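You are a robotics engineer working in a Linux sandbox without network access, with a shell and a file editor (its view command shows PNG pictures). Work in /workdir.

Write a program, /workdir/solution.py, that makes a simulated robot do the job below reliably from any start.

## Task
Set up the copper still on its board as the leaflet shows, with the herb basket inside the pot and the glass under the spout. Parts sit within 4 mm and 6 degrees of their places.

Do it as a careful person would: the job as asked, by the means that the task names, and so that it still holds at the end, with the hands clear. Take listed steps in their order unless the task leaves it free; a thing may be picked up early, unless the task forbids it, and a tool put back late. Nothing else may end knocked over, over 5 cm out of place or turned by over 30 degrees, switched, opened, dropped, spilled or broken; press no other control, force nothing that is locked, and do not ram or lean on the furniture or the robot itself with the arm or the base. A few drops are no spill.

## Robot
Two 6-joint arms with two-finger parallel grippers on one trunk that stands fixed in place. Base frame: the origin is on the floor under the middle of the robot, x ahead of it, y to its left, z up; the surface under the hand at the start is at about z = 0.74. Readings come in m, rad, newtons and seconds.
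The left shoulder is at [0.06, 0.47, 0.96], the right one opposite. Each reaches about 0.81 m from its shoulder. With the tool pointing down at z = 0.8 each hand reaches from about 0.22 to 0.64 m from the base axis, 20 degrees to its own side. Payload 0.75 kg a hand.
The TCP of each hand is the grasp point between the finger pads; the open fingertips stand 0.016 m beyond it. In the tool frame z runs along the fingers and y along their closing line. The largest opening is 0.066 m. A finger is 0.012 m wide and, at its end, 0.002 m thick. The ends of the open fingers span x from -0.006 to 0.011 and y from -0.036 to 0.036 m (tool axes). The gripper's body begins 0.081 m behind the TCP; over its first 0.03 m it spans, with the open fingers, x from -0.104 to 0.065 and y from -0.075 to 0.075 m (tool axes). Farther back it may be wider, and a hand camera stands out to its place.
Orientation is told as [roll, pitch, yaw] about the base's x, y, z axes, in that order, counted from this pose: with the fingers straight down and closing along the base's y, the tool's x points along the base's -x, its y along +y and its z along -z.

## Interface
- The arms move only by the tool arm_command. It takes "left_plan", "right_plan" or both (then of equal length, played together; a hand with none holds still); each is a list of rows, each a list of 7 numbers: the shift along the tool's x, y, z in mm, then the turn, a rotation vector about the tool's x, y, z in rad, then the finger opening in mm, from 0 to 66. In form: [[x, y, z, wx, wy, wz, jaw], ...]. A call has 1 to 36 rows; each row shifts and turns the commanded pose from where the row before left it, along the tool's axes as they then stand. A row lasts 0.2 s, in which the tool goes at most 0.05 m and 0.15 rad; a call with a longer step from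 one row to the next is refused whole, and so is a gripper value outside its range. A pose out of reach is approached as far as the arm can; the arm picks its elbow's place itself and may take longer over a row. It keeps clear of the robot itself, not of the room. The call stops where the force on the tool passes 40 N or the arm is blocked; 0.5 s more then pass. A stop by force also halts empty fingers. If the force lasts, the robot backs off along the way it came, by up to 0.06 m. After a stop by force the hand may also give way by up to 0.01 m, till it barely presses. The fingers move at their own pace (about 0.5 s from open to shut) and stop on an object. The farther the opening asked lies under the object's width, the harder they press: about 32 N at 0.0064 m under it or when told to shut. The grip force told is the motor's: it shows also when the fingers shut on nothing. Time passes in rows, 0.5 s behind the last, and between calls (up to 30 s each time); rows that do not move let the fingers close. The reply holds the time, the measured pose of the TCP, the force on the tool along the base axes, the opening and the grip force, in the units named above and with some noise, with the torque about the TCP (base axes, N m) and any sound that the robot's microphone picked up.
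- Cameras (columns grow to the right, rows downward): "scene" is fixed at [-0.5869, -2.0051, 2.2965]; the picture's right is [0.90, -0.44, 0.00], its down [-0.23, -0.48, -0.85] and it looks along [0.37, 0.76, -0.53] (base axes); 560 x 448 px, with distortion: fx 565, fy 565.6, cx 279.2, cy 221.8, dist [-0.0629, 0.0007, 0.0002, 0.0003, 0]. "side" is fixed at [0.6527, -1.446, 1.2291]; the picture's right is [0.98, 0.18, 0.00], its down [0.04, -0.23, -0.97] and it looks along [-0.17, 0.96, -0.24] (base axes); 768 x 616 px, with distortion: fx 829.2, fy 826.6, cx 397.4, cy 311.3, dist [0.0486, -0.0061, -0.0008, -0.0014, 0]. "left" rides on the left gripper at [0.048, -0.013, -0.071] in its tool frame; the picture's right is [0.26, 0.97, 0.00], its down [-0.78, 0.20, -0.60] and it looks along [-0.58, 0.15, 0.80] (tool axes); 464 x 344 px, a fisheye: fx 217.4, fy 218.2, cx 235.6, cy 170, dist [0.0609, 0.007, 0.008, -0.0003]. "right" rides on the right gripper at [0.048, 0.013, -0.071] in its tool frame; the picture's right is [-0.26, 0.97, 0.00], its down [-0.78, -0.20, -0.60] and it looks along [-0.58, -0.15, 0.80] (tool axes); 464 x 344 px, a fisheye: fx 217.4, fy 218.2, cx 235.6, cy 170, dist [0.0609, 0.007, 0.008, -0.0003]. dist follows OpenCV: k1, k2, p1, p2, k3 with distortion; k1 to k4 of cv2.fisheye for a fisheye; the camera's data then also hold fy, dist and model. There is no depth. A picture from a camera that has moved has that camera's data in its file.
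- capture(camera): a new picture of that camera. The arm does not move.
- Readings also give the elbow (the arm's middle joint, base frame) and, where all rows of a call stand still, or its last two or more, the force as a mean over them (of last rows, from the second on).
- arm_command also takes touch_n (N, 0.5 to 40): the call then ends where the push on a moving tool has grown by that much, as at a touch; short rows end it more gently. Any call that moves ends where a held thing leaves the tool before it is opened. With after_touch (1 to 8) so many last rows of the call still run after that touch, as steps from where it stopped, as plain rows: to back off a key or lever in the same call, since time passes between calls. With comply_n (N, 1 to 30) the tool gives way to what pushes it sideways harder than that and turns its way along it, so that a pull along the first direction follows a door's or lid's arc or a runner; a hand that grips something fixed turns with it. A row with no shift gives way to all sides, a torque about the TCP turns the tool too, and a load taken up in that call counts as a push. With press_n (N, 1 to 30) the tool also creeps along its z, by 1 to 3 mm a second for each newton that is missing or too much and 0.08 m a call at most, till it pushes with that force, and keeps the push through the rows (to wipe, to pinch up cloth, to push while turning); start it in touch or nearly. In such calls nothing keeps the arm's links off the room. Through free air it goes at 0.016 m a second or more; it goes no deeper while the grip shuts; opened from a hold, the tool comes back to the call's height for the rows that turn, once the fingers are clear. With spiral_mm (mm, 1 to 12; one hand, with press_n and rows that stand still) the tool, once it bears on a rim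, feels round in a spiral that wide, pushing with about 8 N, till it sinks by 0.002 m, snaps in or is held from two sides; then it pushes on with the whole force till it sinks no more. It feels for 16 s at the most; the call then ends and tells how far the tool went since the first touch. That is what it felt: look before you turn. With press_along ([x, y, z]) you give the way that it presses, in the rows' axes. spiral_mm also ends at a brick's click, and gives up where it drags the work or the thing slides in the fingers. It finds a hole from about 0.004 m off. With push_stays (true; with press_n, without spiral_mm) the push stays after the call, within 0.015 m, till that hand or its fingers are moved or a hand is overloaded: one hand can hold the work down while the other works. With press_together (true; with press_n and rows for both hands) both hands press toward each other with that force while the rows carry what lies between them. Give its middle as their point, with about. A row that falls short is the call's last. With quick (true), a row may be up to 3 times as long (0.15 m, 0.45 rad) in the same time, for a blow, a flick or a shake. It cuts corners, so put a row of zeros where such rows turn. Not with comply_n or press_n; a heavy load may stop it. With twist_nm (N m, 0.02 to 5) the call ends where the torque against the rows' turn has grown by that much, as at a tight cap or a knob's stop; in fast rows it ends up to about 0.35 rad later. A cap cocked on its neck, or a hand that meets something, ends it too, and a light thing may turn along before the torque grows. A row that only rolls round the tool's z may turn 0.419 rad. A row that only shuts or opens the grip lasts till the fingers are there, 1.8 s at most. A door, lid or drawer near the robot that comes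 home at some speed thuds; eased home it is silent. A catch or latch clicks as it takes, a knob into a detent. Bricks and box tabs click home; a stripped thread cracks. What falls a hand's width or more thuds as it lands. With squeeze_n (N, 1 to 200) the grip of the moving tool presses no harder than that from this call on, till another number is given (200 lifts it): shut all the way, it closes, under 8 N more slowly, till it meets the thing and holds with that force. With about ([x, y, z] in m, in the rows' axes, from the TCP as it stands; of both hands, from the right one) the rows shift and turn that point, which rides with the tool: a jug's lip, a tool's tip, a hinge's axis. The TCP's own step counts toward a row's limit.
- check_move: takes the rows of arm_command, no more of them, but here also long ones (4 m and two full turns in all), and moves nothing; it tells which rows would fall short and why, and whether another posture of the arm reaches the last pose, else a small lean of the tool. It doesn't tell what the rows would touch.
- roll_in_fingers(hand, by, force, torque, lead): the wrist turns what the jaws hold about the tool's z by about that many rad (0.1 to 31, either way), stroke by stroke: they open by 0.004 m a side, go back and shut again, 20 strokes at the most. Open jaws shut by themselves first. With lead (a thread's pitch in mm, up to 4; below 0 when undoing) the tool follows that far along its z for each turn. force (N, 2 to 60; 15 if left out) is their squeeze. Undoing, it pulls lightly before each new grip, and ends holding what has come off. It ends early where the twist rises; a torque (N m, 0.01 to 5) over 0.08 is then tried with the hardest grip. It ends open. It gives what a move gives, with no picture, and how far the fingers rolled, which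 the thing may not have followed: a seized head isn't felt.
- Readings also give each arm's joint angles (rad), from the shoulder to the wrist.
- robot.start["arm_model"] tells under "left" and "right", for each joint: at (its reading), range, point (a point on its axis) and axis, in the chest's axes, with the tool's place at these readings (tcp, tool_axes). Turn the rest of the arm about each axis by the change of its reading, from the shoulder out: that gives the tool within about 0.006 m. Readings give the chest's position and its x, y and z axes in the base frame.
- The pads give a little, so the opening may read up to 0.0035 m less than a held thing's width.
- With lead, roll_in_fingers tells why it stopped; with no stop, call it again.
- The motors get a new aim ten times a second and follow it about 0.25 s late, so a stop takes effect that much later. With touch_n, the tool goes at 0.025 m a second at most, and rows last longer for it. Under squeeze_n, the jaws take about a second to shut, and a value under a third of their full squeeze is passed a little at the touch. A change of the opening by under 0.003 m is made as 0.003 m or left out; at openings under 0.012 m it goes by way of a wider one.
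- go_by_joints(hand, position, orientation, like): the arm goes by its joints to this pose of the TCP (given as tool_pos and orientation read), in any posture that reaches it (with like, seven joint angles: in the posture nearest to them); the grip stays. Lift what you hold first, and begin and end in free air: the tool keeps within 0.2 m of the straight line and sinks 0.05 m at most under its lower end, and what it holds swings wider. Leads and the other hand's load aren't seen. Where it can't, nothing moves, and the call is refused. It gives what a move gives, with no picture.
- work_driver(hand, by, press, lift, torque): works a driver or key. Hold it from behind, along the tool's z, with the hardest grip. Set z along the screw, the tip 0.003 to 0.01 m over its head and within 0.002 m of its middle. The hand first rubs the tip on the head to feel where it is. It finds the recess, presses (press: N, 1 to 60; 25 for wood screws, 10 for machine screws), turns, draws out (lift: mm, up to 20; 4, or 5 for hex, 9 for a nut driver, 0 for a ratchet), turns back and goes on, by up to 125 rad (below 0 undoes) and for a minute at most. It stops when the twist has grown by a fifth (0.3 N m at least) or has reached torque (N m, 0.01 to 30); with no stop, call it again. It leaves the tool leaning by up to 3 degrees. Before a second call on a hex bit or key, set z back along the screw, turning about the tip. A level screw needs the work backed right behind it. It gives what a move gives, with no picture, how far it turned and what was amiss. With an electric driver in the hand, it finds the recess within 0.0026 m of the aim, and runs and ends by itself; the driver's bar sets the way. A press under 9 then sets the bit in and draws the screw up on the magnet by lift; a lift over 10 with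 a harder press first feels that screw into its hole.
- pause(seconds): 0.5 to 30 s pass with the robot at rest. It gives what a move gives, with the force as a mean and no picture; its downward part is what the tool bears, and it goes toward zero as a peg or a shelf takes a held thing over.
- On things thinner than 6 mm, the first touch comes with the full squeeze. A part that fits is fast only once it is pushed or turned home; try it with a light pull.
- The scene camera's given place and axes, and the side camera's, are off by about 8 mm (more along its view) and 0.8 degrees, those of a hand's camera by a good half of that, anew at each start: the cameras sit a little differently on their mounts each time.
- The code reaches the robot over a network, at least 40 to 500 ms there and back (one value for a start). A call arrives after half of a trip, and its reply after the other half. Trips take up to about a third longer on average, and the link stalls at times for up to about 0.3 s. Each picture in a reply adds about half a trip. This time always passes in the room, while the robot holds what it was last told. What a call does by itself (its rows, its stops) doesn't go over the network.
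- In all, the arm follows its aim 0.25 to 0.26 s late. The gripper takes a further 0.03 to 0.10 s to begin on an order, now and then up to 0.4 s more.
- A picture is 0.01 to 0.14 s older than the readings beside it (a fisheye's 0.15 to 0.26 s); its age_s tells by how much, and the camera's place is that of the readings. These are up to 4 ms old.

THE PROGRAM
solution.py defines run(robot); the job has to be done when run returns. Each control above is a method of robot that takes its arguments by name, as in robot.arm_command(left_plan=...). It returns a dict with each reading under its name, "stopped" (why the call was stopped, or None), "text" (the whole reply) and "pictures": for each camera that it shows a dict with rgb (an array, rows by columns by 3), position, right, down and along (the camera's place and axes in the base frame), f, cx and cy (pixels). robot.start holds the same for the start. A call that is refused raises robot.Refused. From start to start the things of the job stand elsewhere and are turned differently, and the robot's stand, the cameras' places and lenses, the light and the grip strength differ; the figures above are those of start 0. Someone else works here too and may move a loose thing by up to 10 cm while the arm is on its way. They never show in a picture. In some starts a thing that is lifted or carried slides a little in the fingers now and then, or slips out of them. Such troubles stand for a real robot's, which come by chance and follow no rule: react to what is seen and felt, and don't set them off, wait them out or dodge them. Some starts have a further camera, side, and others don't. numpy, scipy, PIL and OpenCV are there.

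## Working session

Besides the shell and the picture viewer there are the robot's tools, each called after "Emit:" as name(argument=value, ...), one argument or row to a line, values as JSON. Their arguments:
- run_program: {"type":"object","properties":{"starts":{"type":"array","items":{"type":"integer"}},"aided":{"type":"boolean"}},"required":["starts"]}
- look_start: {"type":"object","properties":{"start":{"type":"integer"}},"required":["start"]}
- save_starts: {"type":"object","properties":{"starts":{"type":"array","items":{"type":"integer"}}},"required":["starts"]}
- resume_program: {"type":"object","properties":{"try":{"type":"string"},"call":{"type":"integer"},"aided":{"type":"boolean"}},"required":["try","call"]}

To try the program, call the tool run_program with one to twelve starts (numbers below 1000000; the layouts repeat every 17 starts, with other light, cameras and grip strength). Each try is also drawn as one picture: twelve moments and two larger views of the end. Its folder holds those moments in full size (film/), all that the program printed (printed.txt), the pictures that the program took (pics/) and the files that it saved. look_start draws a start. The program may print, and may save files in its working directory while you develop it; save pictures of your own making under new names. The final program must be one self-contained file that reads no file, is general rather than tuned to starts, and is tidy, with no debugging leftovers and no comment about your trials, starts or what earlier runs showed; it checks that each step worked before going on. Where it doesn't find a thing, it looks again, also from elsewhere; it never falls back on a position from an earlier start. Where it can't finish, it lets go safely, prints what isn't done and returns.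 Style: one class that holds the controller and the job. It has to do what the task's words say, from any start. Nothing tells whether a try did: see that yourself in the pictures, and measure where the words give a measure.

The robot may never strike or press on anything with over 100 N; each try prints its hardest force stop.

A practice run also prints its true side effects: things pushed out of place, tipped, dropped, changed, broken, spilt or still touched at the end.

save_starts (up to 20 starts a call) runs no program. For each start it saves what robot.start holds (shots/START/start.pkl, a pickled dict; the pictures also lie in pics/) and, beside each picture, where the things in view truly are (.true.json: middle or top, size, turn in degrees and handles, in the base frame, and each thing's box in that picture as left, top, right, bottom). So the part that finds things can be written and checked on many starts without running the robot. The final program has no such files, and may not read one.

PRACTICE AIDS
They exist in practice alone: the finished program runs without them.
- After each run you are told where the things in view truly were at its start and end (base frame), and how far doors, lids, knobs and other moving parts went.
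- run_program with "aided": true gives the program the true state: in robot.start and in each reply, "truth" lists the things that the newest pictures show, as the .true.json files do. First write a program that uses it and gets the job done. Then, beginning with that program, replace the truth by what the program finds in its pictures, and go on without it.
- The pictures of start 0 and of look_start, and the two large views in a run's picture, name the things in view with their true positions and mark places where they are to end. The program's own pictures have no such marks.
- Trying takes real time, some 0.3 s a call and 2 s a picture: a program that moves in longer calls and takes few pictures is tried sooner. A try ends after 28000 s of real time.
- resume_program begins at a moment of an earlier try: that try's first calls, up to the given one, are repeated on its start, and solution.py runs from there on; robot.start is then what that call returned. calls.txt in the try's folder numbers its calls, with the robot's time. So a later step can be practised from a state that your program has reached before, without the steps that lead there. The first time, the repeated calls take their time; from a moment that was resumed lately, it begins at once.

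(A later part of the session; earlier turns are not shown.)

```bash
cd /workdir; cat src/6d_plan.py src/5_grasps.py
```

```text
    # ------------------------------------------------------------ planning

    def has_seat(self, name):
        return PARTS[name].support in self.anchor and (name != "pipe" or "cooler" in self.anchor)

    def seat(self, name):
        """Where a part belongs, by the places of the parts that bear it."""
        part = PARTS[name]
        support = self.pose(part.support)
        if name != "pipe":
            return frame(apply(support, part.seat + UP * part.entry) - UP * part.entry) @ spin(heading(support))
        top, inlet = (apply(self.pose(below), UP * SHAPES[below].high[2]) for below in ("head", "cooler"))
        span = inlet - top
        height = top[2] - SHAPES["head"].high[2] + part.seat[2]
        return frame([*(top + 0.3 * span)[:2], height]) @ spin(np.arctan2(span[1], span[0])) @ frame(
            [-0.3 * PIPE_SPAN * MM, 0, 0])

    def is_near_seat(self, name):
        return self.has_seat(name) and np.linalg.norm(self.pose(name)[:3, 3] - self.seat(name)[:3, 3]) < 0.03

    def reach_costs(self, hand, tools, lift):
        return (self.strains(hand, tools) + 0.4 * self.strains(hand, raised(tools, lift), -0.04)
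                + 0.2 * self.strains(hand, backed(tools), -0.04))

    def hold_costs(self, hand, holds, pose, lift, scene):
        """Adds to the costs of holds on a part what it takes to reach it at a pose, to lift it, and to back off."""
        frames, openings, costs = holds
        tools = pose @ frames
        costs = costs + self.reach_costs(hand, tools, lift)
        for failed in self.shunned[hand]:
            costs += 1.5 * np.exp(-((tools - failed) ** 2 * [3, 3, 3, 300]).sum((1, 2)))
        scene = scene[(np.linalg.norm(scene - pose[:3, 3], axis=1) < 0.36) | (scene[:, 2] > 0.9)]
        for i in np.flatnonzero(np.isfinite(costs)):
            clear = np.inf
            for tool in (tools[i], backed(tools[i], 0.02), backed(tools[i]), raised(tools[i], lift)):
                if clear > GRAZE:
                    clear = min(clear, room(hand, tool, openings[i], scene))
            costs[i] += 2.5 * max(1 - clear / 0.016, 0) ** 2 + 2 * (clear < 2 * MM) + 8 * (clear <= 0)
            if clear <= GRAZE:
                costs[i] = np.inf
        return costs

    def seat_costs(self, hand, name, holds, scene):
        """For each hold, what it takes to seat a part with it, and how the part is tipped for that."""
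        costs = []
        for tip in PARTS[name].tips:
            if not costs or costs[0].min() > 3:
                costs.append(7 * lean(tip) + self.hold_costs(hand, holds, self.seat(name) @ tip,
                                                             PARTS[name].entry + HOVER, scene))
        return np.min(costs, 0), np.array(PARTS[name].tips)[np.argmin(costs, 0)]

    def present_holds(self, name):
        """The hold that a hand has on a part, for each turn that leaves the part as it is."""
        frames = np.array([turn @ inverse(self.own_pose(name)) for turn in same_turns(name)])
        return frames, np.full(len(frames), self.width[self.held_by[name]] + LEAST_RELEASE), np.zeros(len(frames))

    def release_opening(self, hand):
        """How wide the fingers may open where they are."""
        scene = self.scene(hand, [self.load_of(hand)])
        openings = np.minimum(self.width[hand] + np.array([0.014, 0.011, 0.008, LEAST_RELEASE]), OPEN)
        rooms = [min(hand_room(self.tool(hand), wide, scene), 2.5 * MM) for wide in openings]
        return openings[np.argmax(rooms)]

    def stopovers(self, name, scene):
        """Poses at which a part can change hands: in the air, or on the free table if it stands safely."""
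        turns = [spin(angle) for angle in turns_of(name, 15 * DEG)] if name in PERIOD else [np.eye(4)]
        tree, model = cKDTree(scene), SHAPES[name]
        if name in ("pipe", "thermometer"):
            middles = [(x, y, z) for x in (0.33, 0.42, 0.51) for y in (-0.22, -0.11, 0, 0.11, 0.22) for z in (0.95, 1.03)]
            poses = [frame(middle) @ turn @ frame(-(model.low + model.high) / 2) for middle in middles for turn in turns]
            return [pose for pose in poses if tree.query(apply(pose, model.cloud[::9]))[0].min() > 0.06]
        spots = free_spots(name, scene)
        return [frame(spot) @ turn for spot in spots[::len(spots) * len(turns) // 1200 + 1] for turn in turns]

    def handover_cost(self, name, pose, giver, holds, giving, taking):
        """The best pair of holds that keeps two hands apart: its cost and the giver's hold."""
        part, taker = PARTS[name], OTHER[giver]
        best = np.inf, 0
        for i in np.argsort(giving)[:40]:
            if giving[i] + taking.min() >= best[0]:
                break
            arm = arm_cloud(giver, pose @ holds[0][i], holds[1][i], 1)
            for j in np.argsort(taking)[:80]:
                if giving[i] + taking[j] >= best[0]:
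                    break
                clear = min(hand_room(backed(pose @ part.frames[j], back), part.opening[j], arm) for back in (0, 0.03))
                if clear > 4 * MM:
                    best = min(best, (giving[i] + taking[j] + 1.5 * max(1 - clear / 0.014, 0) ** 2, i))
        return best

    def best_way(self, name, holds):
        """Chooses a hand and one of its holds, and the stopover that the part needs on its way, if any."""
        scene, seat = self.clouds([name]), self.seat(name)
        best = SimpleNamespace(cost=np.inf)
        for hand in holds:
            costs, tips = self.seat_costs(hand, name, holds[hand], scene)
            hold = costs.argmin()
            if costs[hold] < best.cost:
                best = SimpleNamespace(cost=costs[hold], hand=hand, hold=hold, tip=tips[hold], stopover=None)
        if best.cost < STOPOVER_COST + 0.3:
            return best
        part, onward = graspable(name), {}
        for hand in HANDS:
            placing = self.seat_costs(hand, name, (part.frames, part.width + LEAST_RELEASE, part.cost), scene)[0]
            onward[hand] = part.frames, part.opening, best_of_kind(name, placing)

        def least(hand, frames, _, costs, pose):
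            usable = np.isfinite(costs)
            return (costs[usable] + self.strains(hand, pose @ frames[usable])).min(initial=np.inf)

        ranked = []
        for pose in self.stopovers(name, scene):
            aloft = pose[2, 3] > TABLE + 0.02
            second = {hand: least(hand, *onward[hand], pose) for hand in HANDS}
            for giver in holds:
                taker = OTHER[giver] if aloft else min(HANDS, key=second.get)
                near = 0.1 * np.linalg.norm(pose[:3, 3] - seat[:3, 3])
                ranked.append((least(giver, *holds[giver], pose) + second[taker] + near, len(ranked), pose, giver, taker))
        for rank, (cost, _, pose, giver, taker) in enumerate(sorted(ranked)[:40]):
            if cost + STOPOVER_COST >= best.cost or rank >= 8 and np.isfinite(best.cost):
                break
            giving = self.hold_costs(giver, holds[giver], pose, HOVER, scene)
            taking = self.hold_costs(taker, onward[taker], pose, HOVER, scene)
            cost, hold = giving.min() + taking.min(), giving.argmin()
            if pose[2, 3] > TABLE + 0.02:
                cost, hold = self.handover_cost(name, pose, giver, holds[giver], giving, taking)
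            if cost + STOPOVER_COST < best.cost:
                best = SimpleNamespace(cost=cost + STOPOVER_COST, hand=giver, hold=hold, tip=np.eye(4), stopover=pose)
        if not np.isfinite(best.cost):
            raise Failure(f"no hand can bring the {name} to its place")
        return best

    def best_grasp(self, name):
        """The hand and the grasp with which to take a part, from the table or from the other hand."""
        part, pose, giver = graspable(name), self.pose(name), self.held_by.get(name)
        scene = self.clouds([name])
        if giver:
            scene = np.r_[scene, arm_cloud(giver, self.tool(giver), self.width[giver] + LEAST_RELEASE, 1)]
        holds, lift = (part.frames, part.opening, part.cost), 0 if giver else self.lift_for(name)
        taking = {hand: self.hold_costs(hand, holds, pose, lift, scene) for hand in HANDS if hand != giver}
        way = self.best_way(name, {hand: (part.frames, part.width + LEAST_RELEASE, best_of_kind(name, costs))
                                   for hand, costs in taking.items()})
        return way.hand, name, np.where(part.kind == part.kind[way.hold], taking[way.hand], np.inf).argmin()

    def lift_for(self, name):
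        """How far a part has to rise to come free of what it stands in."""
        return HOVER + (PARTS[name].entry if self.is_near_seat(name) or name == "pipe" else 0)

    def watch(self, hand, target, subjects, earlier=(), keep_clear=(), distances=(0.17, 0.21, 0.26, 0.32), dip=0.5):
        """Brings a camera to where it sees parts round a target well, across the earlier lines of sight, and looks."""
        self.jaw[hand] = OPEN
        tools, ways, distance = viewpoints(self.mount(hand), target, np.array(distances))
        travel = np.linalg.norm((self.postures(hand, tools) - self.joints[hand]) * [1, 1, 1, 0.3, 0.3, 0.3], axis=1)
        costs = (self.strains(hand, tools, 0.05) + 6 * distance + 1.5 * (np.arcsin(-ways[:, 2]) - dip) ** 2 + 0.15 * travel
                 + sum(2 * (unit(ways[:, :2]) @ unit(way[:2])) ** 2 + 2 * np.exp(10 * (ways @ way - 1))
                       for way in earlier))
        other = OTHER[hand]
        scene = np.concatenate([self.scene(hand)] + [arm_cloud(other, tool, OPEN) for tool in keep_clear])
        marks = {}
        for name in subjects:
            cloud = apply(self.pose(name), SHAPES[name].cloud)
            marks[name] = cloud[np.argsort(np.linalg.norm(cloud - target, axis=1))[:240:10]]
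        if subjects[:1] == ["cooler"]:
            marks["spout"] = apply(self.pose("cooler"), SPOUT_BACK)
            costs += (ways @ self.pose("cooler")[:3, 0]) ** 2
        screens = [(name, SHAPES[name], inverse(self.pose(name))) for name in self.anchor] + [
            (None, model, inverse(pose)) for model, pose in hand_pieces(self.tool(other), self.width[other])]

        def hidden(name, tool):
            eye = (tool @ self.mount(hand))[:3, 3]
            fingers = [(None, model, inverse(pose)) for model, pose in hand_pieces(tool, OPEN)[1:]]
            return np.any([blocked(model, apply(back, eye), apply(back, marks[name]))
                           for screen, model, back in screens + fingers
                           if screen not in subjects or name == "spout"], 0).mean()

        choices = []
        for i in np.argsort(costs)[:np.isfinite(costs).sum()][:500]:
            if len(choices) >= 40 or choices and min(choices)[0] < costs[i]:
                break
            if room(hand, tools[i], OPEN, scene) > 0.024:
                choices.append((costs[i] + 4 * max((hidden(name, tools[i]) for name in marks), default=0), i))
        for _, i in sorted(choices)[:5]:
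            stages = self.route(hand, tools[i])
            with suppress(Failure):
                if stages:
                    self.drive(hand, stages)
                    view = self.look(hand)
                    view.way = ways[i]
                    return view
        raise Failure(f"the {hand} camera finds no place to look from")


# ---------------------------------------------------------------- grasps and viewpoints

PAD = np.array([3, 0, 9]) * MM  # where in the tool frame a part is gripped
BACK_OFF = 0.05
HOVER = 0.018
LEAST_RELEASE = 0.005  # the least by which the fingers open to let go
GRAZE = -0.0025  # the shapes are generous, so this much overlap will do as a last resort
STOPOVER_COST = 2.0
TABLE_EDGE = 0.22
AZIMUTHS = np.arange(0, 360, 7.5) * DEG
FINE_TURNS = np.arange(0, 360, 3.75) * DEG
TILTS = np.arange(-15, 91, 7.5) * DEG


def grasp_at(point, axes):
    return frame(np.array(point) * MM, axes) @ frame(-PAD)


def upright_grasps(height, width, cost=0.0, round_part=True, azimuths=AZIMUTHS):
    """Grasps on an upright cylinder. Those of one kind are the same grasp if the part is turned."""
    return [(grasp_at((0, 0, height), aimed(azimuth, tilt)), width, (height, tilt, round_part or azimuth), cost)
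            for azimuth in azimuths for tilt in TILTS]


def ring_grasps(radius, height, width):
    """Grasps across the wall of a ring that stands on three legs."""
    return [(grasp_at((radius * np.cos(angle), radius * np.sin(angle), height), aimed(angle + side * np.pi / 2, tilt)),
             width, (tilt, side, i % (len(AZIMUTHS) // 3)), 0.5 * tilt ** 2)
            for i, angle in enumerate(AZIMUTHS) for side in (1, -1) for tilt in TILTS]


def bar_grasps(point, slope, width, cost):
    """Grasps on a bar that runs along x and rises by `slope` degrees."""
    bar, grasps = np.array([np.cos(slope * DEG), 0, np.sin(slope * DEG)]), []
    for azimuth in AZIMUTHS[::2]:
        for tilt in TILTS[TILTS > 0]:
            along = aimed(azimuth, tilt)[:, 2]
            for side in (1, -1):
                closing = side * unit(np.cross(along, bar))
                if abs(along @ bar) < 0.93:
                    grasps.append((grasp_at(point, np.c_[np.cross(closing, along), closing, along]), width,
                                   (tilt, azimuth, side, point[0]), cost + 0.4 * (along @ bar) ** 2))
    return grasps


def tippings(radius, angle):
    """A round foot tipped over its edge, in eight directions."""
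    edge = frame([radius * MM, 0, 0])
    tipped = edge @ frame(axes=rotation([0, angle * DEG, 0])) @ inverse(edge)
    return [spin(way) @ tipped @ spin(-way) for way in np.arange(8) * np.pi / 4]


def part(name, grasps, mass, centre, support, seat, entry, leads=((0, 0, 0),), play=8, tips=()):
    """A part goes `entry` deep into its seat, its `leads` first. Each finger stands `play` off before it shuts.

    Where there is no room for the hand, it may be let go in one of the poses `tips`, from which it rights itself.
    """
    frames, widths, kinds, costs = zip(*grasps)
    index = {kind: i for i, kind in enumerate(dict.fromkeys(kinds))}
    widths = np.array(widths) * MM
    return SimpleNamespace(
        name=name, frames=np.array(frames), width=widths, opening=np.minimum(widths + 2 * play * MM, OPEN),
        kind=np.array([index[kind] for kind in kinds]), cost=np.array(costs, float), checked=False, mass=mass,
        centre=np.array(centre) * MM, support=support, seat=np.array(seat) * MM, entry=entry * MM,
        leads=np.array(leads) * MM, tips=[np.eye(4), *tips])


PARTS = {entry.name: entry for entry in [  # in the order of the leaflet
    part("burner", upright_grasps(20, 47.8) + upright_grasps(24, 47.8, 0.5),
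         0.08, (0, 0, 15), "board", (*POT_AT, 18), 6, play=6),
    part("trivet", ring_grasps(46, 60.5, 8),
         0.12, (0, 0, 52), "board", (*POT_AT, 18), 8, [(*leg, 0) for leg in LEGS]),
    part("pot", upright_grasps(93, 53), 0.25, (0, 0, 42), "trivet", (0, 0, 58), 8),
    part("basket", upright_grasps(57, 14), 0.03, (0, 0, 25), "pot", (0, 0, 66), 38),
    part("head", upright_grasps(92, 21), 0.12, (0, 0, 42), "pot", (0, 0, 92), 13.5),
    part("glass", upright_grasps(44, 41.2) + upright_grasps(51, 42, 0.3, azimuths=FINE_TURNS),
         0.04, (0, 0, 24), "board", (*GLASS_AT, 18), 6, play=6, tips=tippings(18, 8) + tippings(18, 13)),
    part("cooler", upright_grasps(90, 17.8, round_part=False),
         0.25, (0, -2, 35), "board", (*COOLER_AT, 100), 16, [(0, 20, 0), (0, -20, 0)]),
    part("pipe", bar_grasps((52, 0, 116.8), -7, 13.2, 0) + bar_grasps((28, 0, 116), 10, 13.9, 0.7)
         + bar_grasps((85, 0, 107.1), -22, 12.3, 0.7),
         0.07, (55, 0, 92), "head", (0, 0, 12), 17, [(0, 0, 74.5), (PIPE_SPAN, 0, 0)]),
    part("thermometer", upright_grasps(36.5, 34), 0.02, (0, 0, 35), "pipe", (0, 0, 116), 20, play=6),
]}
# What has to come off before a part can be moved.
COVERS = {"burner": ["trivet"], "trivet": ["pot"], "pot": ["head", "basket"], "basket": ["head"], "head": ["pipe"],
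          "cooler": ["pipe"], "pipe": ["thermometer"]}


def backed(tool, distance=BACK_OFF):
    return tool @ frame(-UP * distance)


def same_turns(name):
    """The turns about its upright that leave a part as it is."""
    return [spin(angle) for angle in (np.arange(0, 6.28, PERIOD[name]) if name in PERIOD else FINE_TURNS)]


def best_of_kind(name, costs):
    """For each grasp, the least cost among those of its kind."""
    kinds = PARTS[name].kind
    least = np.full(kinds.max() + 1, np.inf)
    np.minimum.at(least, kinds, costs)
    return least[kinds]


def graspable(name):
    """A part's grasps, with those ruled out in which the hand would meet the part itself."""
    grasps, cloud = PARTS[name], SHAPES[name].cloud
    if not grasps.checked:
        for i, tool in enumerate(grasps.frames):
            way_in = [hand_room(backed(tool, back), grasps.opening[i], cloud) for back in (0, 0.012, 0.025)]
            if hand_room(tool, grasps.width[i] + 4 * MM, cloud) < 0 or min(way_in) < 2 * MM:
                grasps.cost[i] = np.inf
        grasps.checked = True
    return grasps


def free_air(points, fence=0.70):
    """The least distance of points from the table, the robot's platform and the leaflet's stand."""
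    x, y, z = points.T
    leaflet = np.maximum(0.87 * (fence + 0.55 * (z - TABLE) - x), np.abs(y) - 0.42)
    return min(z.min() - TABLE, np.maximum(x - 0.22, z - 0.91).min(), leaflet.min(), 0.84 - x.max())


def free_spots(name, scene):
    """Points on the table with room for a part."""
    radius = np.abs([SHAPES[name].low[:2], SHAPES[name].high[:2]]).max() * (0.75 if name == "pipe" else 1)
    spots = np.mgrid[0.3:0.67:0.02, -0.44:0.45:0.02, TABLE:1:1].reshape(3, -1).T
    clear = cKDTree(scene[:, :2]).query(spots[:, :2])[0] - radius
    return spots[(clear > 0.015) & (spots[:, 0] - radius > TABLE_EDGE + 0.01)]


def arm_cloud(hand, tool, width, step=3):
    """Points on the surface of a whole arm."""
    chain = linkage(hand, joints_for(hand, tool))
    links = np.r_[np.linspace(SHOULDER[hand], chain.elbow, 12), np.linspace(chain.elbow, chain.wrist, 16)]
    around = unit(np.delete(np.indices((3, 3, 3)).reshape(3, -1).T - 1.0, 13, 0)) * LINK_RADIUS
    return np.concatenate([(links[:, None] + around).reshape(-1, 3)]
                          + [apply(pose, model.cloud[::step]) for model, pose in hand_pieces(tool, width)])


def room(hand, tool, width, scene, load=None):
    """The least distance of a hand, its forearm and its load (a shape and its pose in the hand) from all else."""
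    least = min(hand_room(tool, width, scene), free_air(apply(tool, finger_corners(width)), 0.8),
                free_air(apply(tool, PALM_CORNERS)))
    high = scene[scene[:, 2] > 0.9]
    if len(high):
        chain = linkage(hand, joints_for(hand, tool))
        along = chain.wrist - chain.elbow
        nearest = chain.elbow + np.outer(np.clip((high - chain.elbow) @ along / FOREARM ** 2, 0, 1.05), along)
        least = min(least, np.linalg.norm(high - nearest, axis=1).min() - LINK_RADIUS)
    if load:
        model, pose = load[0], tool @ load[1]
        local = apply(inverse(pose), scene)
        local = local[((local > model.low - 0.03) & (local < model.high + 0.03)).all(1)]
        least = min(least, distance_to(model, local).min(initial=0.03), free_air(apply(pose, model.cloud[::4]), 0.8))
    return least


def viewpoints(mount, target, distances):
    """Tool frames from which the camera has a target over the fingers, and the ways in which it then looks."""
    axes = np.array([aimed(azimuth, tilt) for azimuth in AZIMUTHS[::2] for tilt in TILTS[2::2]])
    rays = [mount[:3, :3] @ unit(np.array([side, up, 1])) for side, up in ((-0.5, -0.62), (0, -0.4), (0.5, -0.62))]
    axes, ways = np.tile(axes, (len(rays), 1, 1)), np.concatenate([axes @ ray for ray in rays])
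    tools = np.tile(np.eye(4), (len(distances), len(axes), 1, 1))
    tools[..., :3, :3] = axes
    tools[..., :3, 3] = target - np.multiply.outer(distances, ways) - axes @ mount[:3, 3]
    return tools.reshape(-1, 4, 4), np.tile(ways, (len(distances), 1)), np.repeat(distances, len(axes))
```

```bash
cd /workdir; cat src/6e_job.py
```

```text
    # ------------------------------------------------------------ looking for things

    def free_hands(self, point):
        """The empty hands, the nearest to a point first."""
        return sorted((hand for hand in HANDS if not self.load_of(hand)),
                      key=lambda hand: np.linalg.norm(SHOULDER[hand] - point))

    def tour(self):
        """Takes pictures all over the table with the empty hands."""
        views, hands = [], self.free_hands(SHOULDER["left"])
        self.jaw.update(dict.fromkeys(hands, OPEN))
        for hand in HANDS:
            self.park(hand)
        for hand in hands:
            for x, y, z, azimuth, tilt in SURVEY:
                tool = frame([x, y * SIDE[hand], z], aimed(azimuth * SIDE[hand] * DEG, tilt * DEG))
                with suppress(Failure):
                    if room(hand, tool, OPEN, self.scene(hand)) > 0.025:
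                        self.travel(hand, tool)
                        views.append(self.look(hand) if self.anchor else self.picture(hand))
            self.park(hand)
        return views

    def survey(self):
        views = self.tour()
        self.make_sense(views, [view for hand in HANDS for view in [v for v in views if v.hand == hand][:3]])

    def lose(self, name):
        """Drops a part from the known ones; its last pose tells where to look for it."""
        if name in self.anchor:
            self.last_seen[name] = self.pose(name)
            del self.anchor[name]
            self.held_by.pop(name, None)
            self.done.discard(name)

    def look_round(self, name):
        """Looks for a part round its last place, from more and more sides, and stays above where it may be."""
        model, views = SHAPES[name], []
        centre = np.r_[apply(self.last_seen[name], middle_of(name))[:2], TABLE]
        radius = np.linalg.norm((model.high - model.low)[:2]) / 2
        area = np.mgrid[-0.3:0.3:0.012, -0.3:0.3:0.012, 0:1].reshape(3, -1).T
        self.unsafe = centre + UP * model.high[2] + area[np.linalg.norm(area, axis=1) < 0.11 + radius]
        hands = self.free_hands(centre)
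        for round_of_looks in ((hands[0],) * 3, (hands[0], hands[-1], hands[-1])):
            for hand in round_of_looks:
                with suppress(Failure):
                    self.park(OTHER[hand])
                    views.append(self.watch(hand, centre, [], [view.way for view in views], dip=0.9,
                                            distances=0.8 * radius + np.array([0.22, 0.27, 0.33, 0.39])))
            self.search([name], views, centre, fallen=True)
            if name in self.anchor:
                break
        self.unsafe = area[:0]
        return views

    def find_again(self, name):
        """Looks for a part round the spot where it was last seen, and then everywhere."""
        self.searches[name] += 1
        views = self.look_round(name) if name in self.last_seen else []
        if name not in self.anchor:
            views += self.tour()
            self.replay(views, list(self.anchor))
            self.search([name], views, fallen=True)
        if name in self.anchor:
            self.replay(views, [name])
            self.searches[name] = 0

    def take_stock(self):
        """Sees to it that all things on the table are where they are thought to be."""
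        suspects = self.suspects()
        for hand in HANDS if suspects else ():
            with suppress(Failure):
                self.withdraw(hand)
        for name in suspects:
            self.suspicion[name] = 0
            if name in self.done and "board" not in suspects:
                self.inspect(name, self.free_hands(self.pose(name)[:3, 3])[:1])
            else:
                self.lose(name)
        for name in COLOUR_OF:
            while name not in self.anchor and self.searches[name] < (1 if name in ("holder", "rest") else 2):
                self.find_again(name)

    def check_scene(self):
        for name in self.suspects():
            raise Failure(f"the {name} seems to have moved")

    def make_out_spout(self):
        """Looks at the cooler from all sides until it is clear where its spout points."""
        views = []
        while self.clarity["cooler"] < 15:
            if len(views) == 6:
                raise Failure("the cooler's spout cannot be made out")
            middle = apply(self.pose("cooler"), UP * 0.03)
            ways = [view.way for view in views]
            views.append(self.watch(self.free_hands(middle)[0], middle, ["cooler"], ways, dip=0.7))
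            pose, self.clarity["cooler"] = self.best_turn("cooler", self.pose("cooler"), views)
            self.believe("cooler", pose, self.resting_doubt("cooler", pose, 2, 4))

    def sees(self, hand, name):
        fit = self.look(hand).fits.get(name)
        return bool(fit and fit.good)

    def confirm(self, hand, name):
        """Makes sure that a part is where it is thought to be, or near it. One in the fingers is still there."""
        for shift, turn in [(0, 0), (4, 4)] + [(8, 15)] * (name in self.held_by):
            self.loosen(name, self.play_of(name, shift, turn) * (shift > 0))
            if self.sees(hand, name):
                return
        if name not in self.held_by or self.is_empty(self.held_by[name], name):
            raise Lost(name)

    def inspect(self, name, hands):
        """Makes sure of a part's pose from where the hands are, or else from other places."""
        if any([self.sees(hand, name) for hand in hands]):
            return
        ways, top = [], apply(self.pose(name), UP * SHAPES[name].high[2] * 0.7)
        self.loosen(name, spread(3, 3))
        for hand in (*hands, *hands):
            with suppress(Failure):
                view = self.watch(hand, top, [name], ways)
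                ways.append(view.way)
                if name in view.fits and view.fits[name].good:
                    return
        raise Lost(name)

    def play_of(self, name, shift, turn):
        """The covariance of a part that may have shifted and turned by so many mm and degrees."""
        if name not in self.held_by:
            return self.resting_doubt(name, self.pose(name), shift, turn)
        about_pads = carried(frame(-PAD) @ self.own_pose(name))
        return about_pads @ spread([shift, 0.3 * shift, shift], [0.4 * turn, turn, 0.4 * turn]) @ about_pads.T

    # ------------------------------------------------------------ handling

    def approach(self, hand, name, grasp):
        """Brings the open fingers round a part, looking again at each step."""
        afar = raised(backed(self.pose(name) @ grasp, 0.09), 0.03)
        if np.isfinite(self.strains(hand, afar)) and room(hand, afar, self.jaw[hand], self.scene(hand)) > 0.02:
            self.travel(hand, afar)
            self.confirm(hand, name)
        self.travel(hand, backed(self.pose(name) @ grasp))
        self.confirm(hand, name)
        self.check_scene()
        outside = self.tool(hand)
        try:
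            for back, tolerance in ((0.024, 2 * MM), (0, 1.2 * MM)):
                self.settle(hand, backed(self.pose(name) @ grasp, back), tolerance)
                self.confirm(hand, name)
            if np.linalg.norm(gap(self.tool(hand), self.pose(name) @ grasp)[:3]) > 1.5 * MM:
                self.settle(hand, self.pose(name) @ grasp, MM)
        except Failure:
            self.glide(hand, outside)
            raise

    def pick(self, hand, name, index):
        """Takes a part from the table, from its seat or from the other hand."""
        part, giver, lift = PARTS[name], self.held_by.get(name), self.lift_for(name)
        if not giver:
            self.park(OTHER[hand])
        self.jaw[hand], self.attempt = part.opening[index], (hand, self.pose(name) @ part.frames[index])
        self.approach(hand, name, part.frames[index])
        in_hand = inverse(self.tool(hand)) @ self.pose(name)
        self.set_jaw(hand, 0)
        if not -7 * MM < self.width[hand] - part.width[index] < 3 * MM:
            self.set_jaw(hand, part.opening[index])
            self.glide(hand, backed(self.tool(hand)))
            raise Failure(f"the fingers did not close on the {name}")
        self.believe(name, in_hand, spread(0.5, 0.5), hand)
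        if giver:
            self.set_jaw(giver, self.release_opening(giver))
            self.glide(giver, backed(self.tool(giver)))
        else:
            self.glide(hand, raised(self.tool(hand), lift), learn=False)
        self.loosen(name, self.play_of(name, 1.5, 5))
        self.confirm(hand, name)

    def is_empty(self, hand, name):
        return self.width[hand] < max(0.3 * PARTS[name].width.min(), 2 * MM)

    def check_hold(self, hand, name):
        """Finds out how a part sits in the fingers after a move."""
        if self.is_empty(hand, name):
            raise Lost(name)
        self.loosen(name, self.play_of(name, 0.5, 1.5))
        self.confirm(hand, name)

    def lined_up(self, name, target):
        """The pose of a held part that has its leads where they are at the target; it may keep a small lean."""
        pose, leads = self.pose(name), PARTS[name].leads
        if name == "thermometer" or lean(inverse(target) @ pose) > 2 * DEG:
            return target
        now, wanted = apply(pose, leads), apply(target, leads)
        a, b = ((points - points.mean(0))[:, :2] @ [1, 1j] for points in (now, wanted))
        return frame(wanted.mean(0)) @ spin(np.angle((b * a.conj()).sum())) @ frame(-now.mean(0)) @ pose

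    def offset(self, name, target):
        """How far a part's leads are beside their places at the target, and how far above them."""
        misses = apply(self.pose(name), PARTS[name].leads) - apply(target, PARTS[name].leads)
        return np.linalg.norm(misses[:, :2], axis=1).max(), misses[:, 2].max()

    def bring(self, hand, name, pose, tolerance):
        self.settle(hand, pose @ inverse(self.own_pose(name)), tolerance)
        self.loosen(name, self.play_of(name, 0.1, 0.3))

    def insert(self, hand, name, turn):
        """Lowers a held part into its seat while the other hand's camera watches."""
        part = PARTS[name]
        subjects = [name, part.support] + ["cooler"] * (name == "pipe")
        distances = (0.13,) * (name in ("basket", "thermometer")) + (0.17, 0.21, 0.26, 0.32)

        def above(height):
            return raised(self.seat(name) @ turn, height)

        self.travel(hand, above(part.entry + HOVER) @ inverse(self.own_pose(name)))
        self.check_hold(hand, name)
        mouth = apply(above(part.entry + 0.004), part.leads).mean(0)
        last = above(0) @ inverse(self.own_pose(name))
        ways = []
        for attempt in range(4):
            self.check_scene()
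            ways.append(self.watch(OTHER[hand], mouth, subjects, ways[-1:], [last, backed(last)], distances).way)
            self.check_scene()
            self.bring(hand, name, above(part.entry + (0.004 if attempt else 0.009)), MM)
            self.look(hand)
            if attempt and self.line_up(hand, name, subjects, above):
                if self.lower(hand, name, above):
                    return self.let_go(hand, name, self.seat(name)[2, 3])
                self.glide(hand, raised(self.tool(hand), 0.007 - self.offset(name, above(part.entry))[1]), 0.3, False)
                self.loosen(name, self.play_of(name, 1, 6))
                self.check_hold(hand, name)
        raise Failure(f"the {name} does not go into its seat")

    def line_up(self, hand, name, subjects, above):
        """Brings a part right over its seat; tells whether the watching camera bears that out."""
        entry = PARTS[name].entry
        for _ in range(6):
            fits = self.look(OTHER[hand]).fits
            unsure = [subject for subject in subjects if subject in fits and fits[subject].support < 0.42]
            beside, over = self.offset(name, above(entry))
            for subject in unsure:
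                self.loosen(subject, self.play_of(subject, 2, 5))
            if not unsure:
                if beside < 0.8 * MM and over < 5.5 * MM:
                    break
                self.bring(hand, name, self.lined_up(name, above(entry + 0.003)), 0.7 * MM)
            self.look(hand)
        return not unsure

    def lower(self, hand, name, above):
        """Lowers a part step by step; tells whether it went down to its seat."""
        heights = PARTS[name].entry - np.array([6, 12, 25]) * MM
        for height in [*heights[heights > 3 * MM], -MM]:
            self.glide(hand, self.lined_up(name, above(height)) @ inverse(self.own_pose(name)), 0.2, learn=False)
            target = above(max(height, 0))
            held_up = self.offset(name, target)[1] > 2.5 * MM
            self.loosen(name, self.play_of(name, 1, 5 if held_up else 1))
            self.look(hand)
            self.look(OTHER[hand])
            beside, over = self.offset(name, target)
            askew = lean(inverse(target) @ self.pose(name))
            if beside > 2.8 * MM or over > (4.5 if height > 0 else 3.5) * MM or askew > 5 * DEG:
                return False
        return True

    def let_go(self, hand, name, height):
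        """Opens the fingers and backs off; a part that is about upright comes to stand at that height."""
        pose = self.pose(name)
        unrest = spread(1.5, 4 if name == "thermometer" or lean(pose) > 5 * DEG else [1, 1, 2])
        if lean(pose) < 0.3:
            pose = frame([*pose[:2, 3], height]) @ spin(heading(pose))
        self.set_jaw(hand, self.release_opening(hand))
        self.believe(name, pose, unrest)
        self.look(hand)
        self.glide(hand, backed(self.tool(hand)))
        self.loosen(name, unrest / 2)

    def set_down(self, hand, name, pose):
        """Stands a held part on the table."""
        self.travel(hand, raised(pose, HOVER) @ inverse(self.own_pose(name)))
        self.check_hold(hand, name)
        self.bring(hand, name, raised(pose, 0.005), MM)
        self.look(hand)
        self.glide(hand, self.lined_up(name, pose) @ inverse(self.own_pose(name)), 0.2, learn=False)
        self.let_go(hand, name, pose[2, 3])
        self.inspect(name, [hand])

    def put_away(self, hand, name):
        """Puts a held part on a free spot of the table, lying if it cannot stand."""
        scene, grip = self.clouds(), inverse(self.own_pose(name))
        lying = {"pipe": [[np.pi / 2, 0, 0], [-np.pi / 2, 0, 0]], "thermometer": [[63 * DEG, 0, 0]]}
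        rests = [laid(name, turn) @ same for turn in lying.get(name, [np.zeros(3)]) for same in same_turns(name)[::8]]
        poses = np.array([frame([*spot[:2], 0]) @ spin(angle) @ rest for spot in free_spots(name, scene)[::3]
                          for angle in np.arange(0, 6.28, 0.5) for rest in rests]).reshape(-1, 4, 4)
        costs = self.reach_costs(hand, poses @ grip, HOVER)
        for i in np.argsort(costs)[:min(np.isfinite(costs).sum(), 3000):10]:
            if room(hand, poses[i] @ grip, self.release_opening(hand), scene) > 2 * MM:
                return self.set_down(hand, name, poses[i])
        raise Failure(f"there is no room for the {name}")

    def withdraw(self, hand):
        """Takes a hand up and out of the way; an empty one opens first."""
        if not self.load_of(hand):
            self.set_jaw(hand, max(self.jaw[hand], self.release_opening(hand)))
        above = [tool for tool in self.escapes(hand, self.tool(hand)) if tool[2, 3] < 1.05]
        if above and self.tool(hand)[2, 3] < 0.92:
            with suppress(Failure):
                self.travel(hand, max(above, key=lambda tool: tool[2, 3]))
        self.park(hand)

    def deliver(self, name):
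        """Takes a held part to its seat, or as far as a stopover."""
        hand = self.held_by[name]
        self.park(OTHER[hand])
        holds = self.present_holds(name)
        way = self.best_way(name, {hand: holds})
        turn = way.tip @ same_turns(name)[way.hold]
        self.attempt = hand, (self.seat(name) if way.stopover is None else way.stopover) @ way.tip @ holds[0][way.hold]
        if way.stopover is None:
            self.insert(hand, name, turn)
            self.inspect(name, [hand, OTHER[hand]])
        elif way.stopover[2, 3] < TABLE + 0.02:
            self.set_down(hand, name, way.stopover @ turn)
        else:
            self.travel(hand, way.stopover @ holds[0][way.hold])
            self.check_hold(hand, name)
            self.pick(*self.best_grasp(name))

    def is_home(self, name):
        """Whether a part sits in its seat; one that did so is allowed for the unrest of its estimate."""
        if name in self.held_by or name not in self.anchor or not self.has_seat(name):
            return False
        seat, pose = self.seat(name), self.pose(name)
        turn = wrapped(heading(pose) - heading(seat), PERIOD[name]) if name in PERIOD else 0
        shift, angle = (5.5 * MM, 6 * DEG) if name in self.done else (3.5 * MM, 3.5 * DEG)
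        return np.linalg.norm(pose[:3, 3] - seat[:3, 3]) < shift and max(abs(turn), lean(pose)) < angle

    def next_part(self):
        """The first part of the leaflet that is not in its place; one in the fingers goes first."""
        self.done = {name for name in PARTS if self.is_home(name)}
        return next((name for name in [*self.held_by, *PARTS] if name not in self.done), None)

    def topmost(self, name):
        """The part that has to come off first if this one is to be moved."""
        for cover in COVERS.get(name, ()):
            if cover in self.anchor and self.is_near_seat(cover) and self.pose(cover)[2, 3] > TABLE + 0.015:
                return self.topmost(cover)
        return name

    def measure(self, name):
        """Takes a part's pose anew, from two sides."""
        middle, ways = apply(self.pose(name), middle_of(name)), []
        self.loosen(name, spread(2, 2))
        for hand in self.free_hands(middle):
            with suppress(Failure):
                ways.append(self.watch(hand, middle, [name], ways).way)

    def advance(self, name):
        """Does the next thing that brings a part nearer to its seat."""
        self.take_stock()
        if name not in self.anchor or not self.has_seat(name):
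            raise Impasse(f"the {name} or its seat is nowhere to be seen")
        if name not in self.held_by and self.topmost(name) != name:
            self.measure(name)
        if name != self.next_part():
            return
        if name in self.held_by:
            in_turn = self.done >= set(list(PARTS)[:list(PARTS).index(name)])
            return self.deliver(name) if in_turn else self.put_away(self.held_by[name], name)
        name = self.topmost(name)
        if name == "cooler":
            self.make_out_spout()
        try:
            grasp = self.best_grasp(name)
        except Failure:
            self.lose(name)
            raise
        self.pick(*grasp)

    def review(self):
        """Looks at the finished still from both sides."""
        for name in PARTS:
            self.loosen(name, spread(0.7, 0.7))
        for hand in HANDS:
            self.park(OTHER[hand])
            middle = apply(self.pose("board"), UP * 0.15)
            ways = []
            for _ in range(2):
                ways.append(self.watch(hand, middle, ["pipe", "glass"], ways, distances=(0.28, 0.34, 0.4), dip=0.4).way)
        self.take_stock()

    def recover(self, failure):
        """After a failed step: draws empty hands back, and notes what has gone missing."""
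        if self.attempt:
            self.shunned[self.attempt[0]].append(self.attempt[1])
        lost = [failure.name] if isinstance(failure, Lost) and failure.name not in self.held_by else []
        for name, hand in list(self.held_by.items()):
            self.set_jaw(hand, 0)
            if self.is_empty(hand, name):
                self.lose(name)
        for hand in HANDS:
            if not self.load_of(hand):
                with suppress(Failure):
                    self.withdraw(hand)
        for name in lost:
            self.lose(name)

    def assemble(self):
        """Works through the leaflet until a last look finds all parts in their places."""
        steps, reviewed = Counter(), False
        while True:
            name, self.attempt = self.next_part(), None
            steps[name] += 1
            if name is None and (reviewed or steps[name] > 4):
                return
            if steps[name] > 16 + 3 * (name in self.held_by):
                raise Impasse(f"the {name} cannot be brought to its place")
            try:
                self.advance(name) if name else self.review()
                reviewed = name is None
            except Failure as failure:
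                print(f"Trouble with the {name or 'last look'}: {failure}")
                self.recover(failure)

    def finish(self):
        """Puts down what is still held, takes the hands away and tells what is not done."""
        for name, hand in list(self.held_by.items()):
            for _ in range(3):
                with suppress(Failure, self.robot.Refused):
                    if name in self.held_by:
                        self.put_away(hand, name)
        for hand in HANDS:
            with suppress(Failure, self.robot.Refused):
                self.withdraw(hand)
        undone = [name for name in PARTS if not self.is_home(name)]
        print("Not in place: " + ", ".join(undone) if undone else "The still is set up.")

    def build(self):
        try:
            for hand in HANDS:
                self.take_control(hand)
            self.survey()
            self.assemble()
        except (Impasse, Failure, self.robot.Refused) as reason:
            print(f"Giving up: {reason}")
        self.finish()


def run(robot):
    StillBuilder(robot).build()
```

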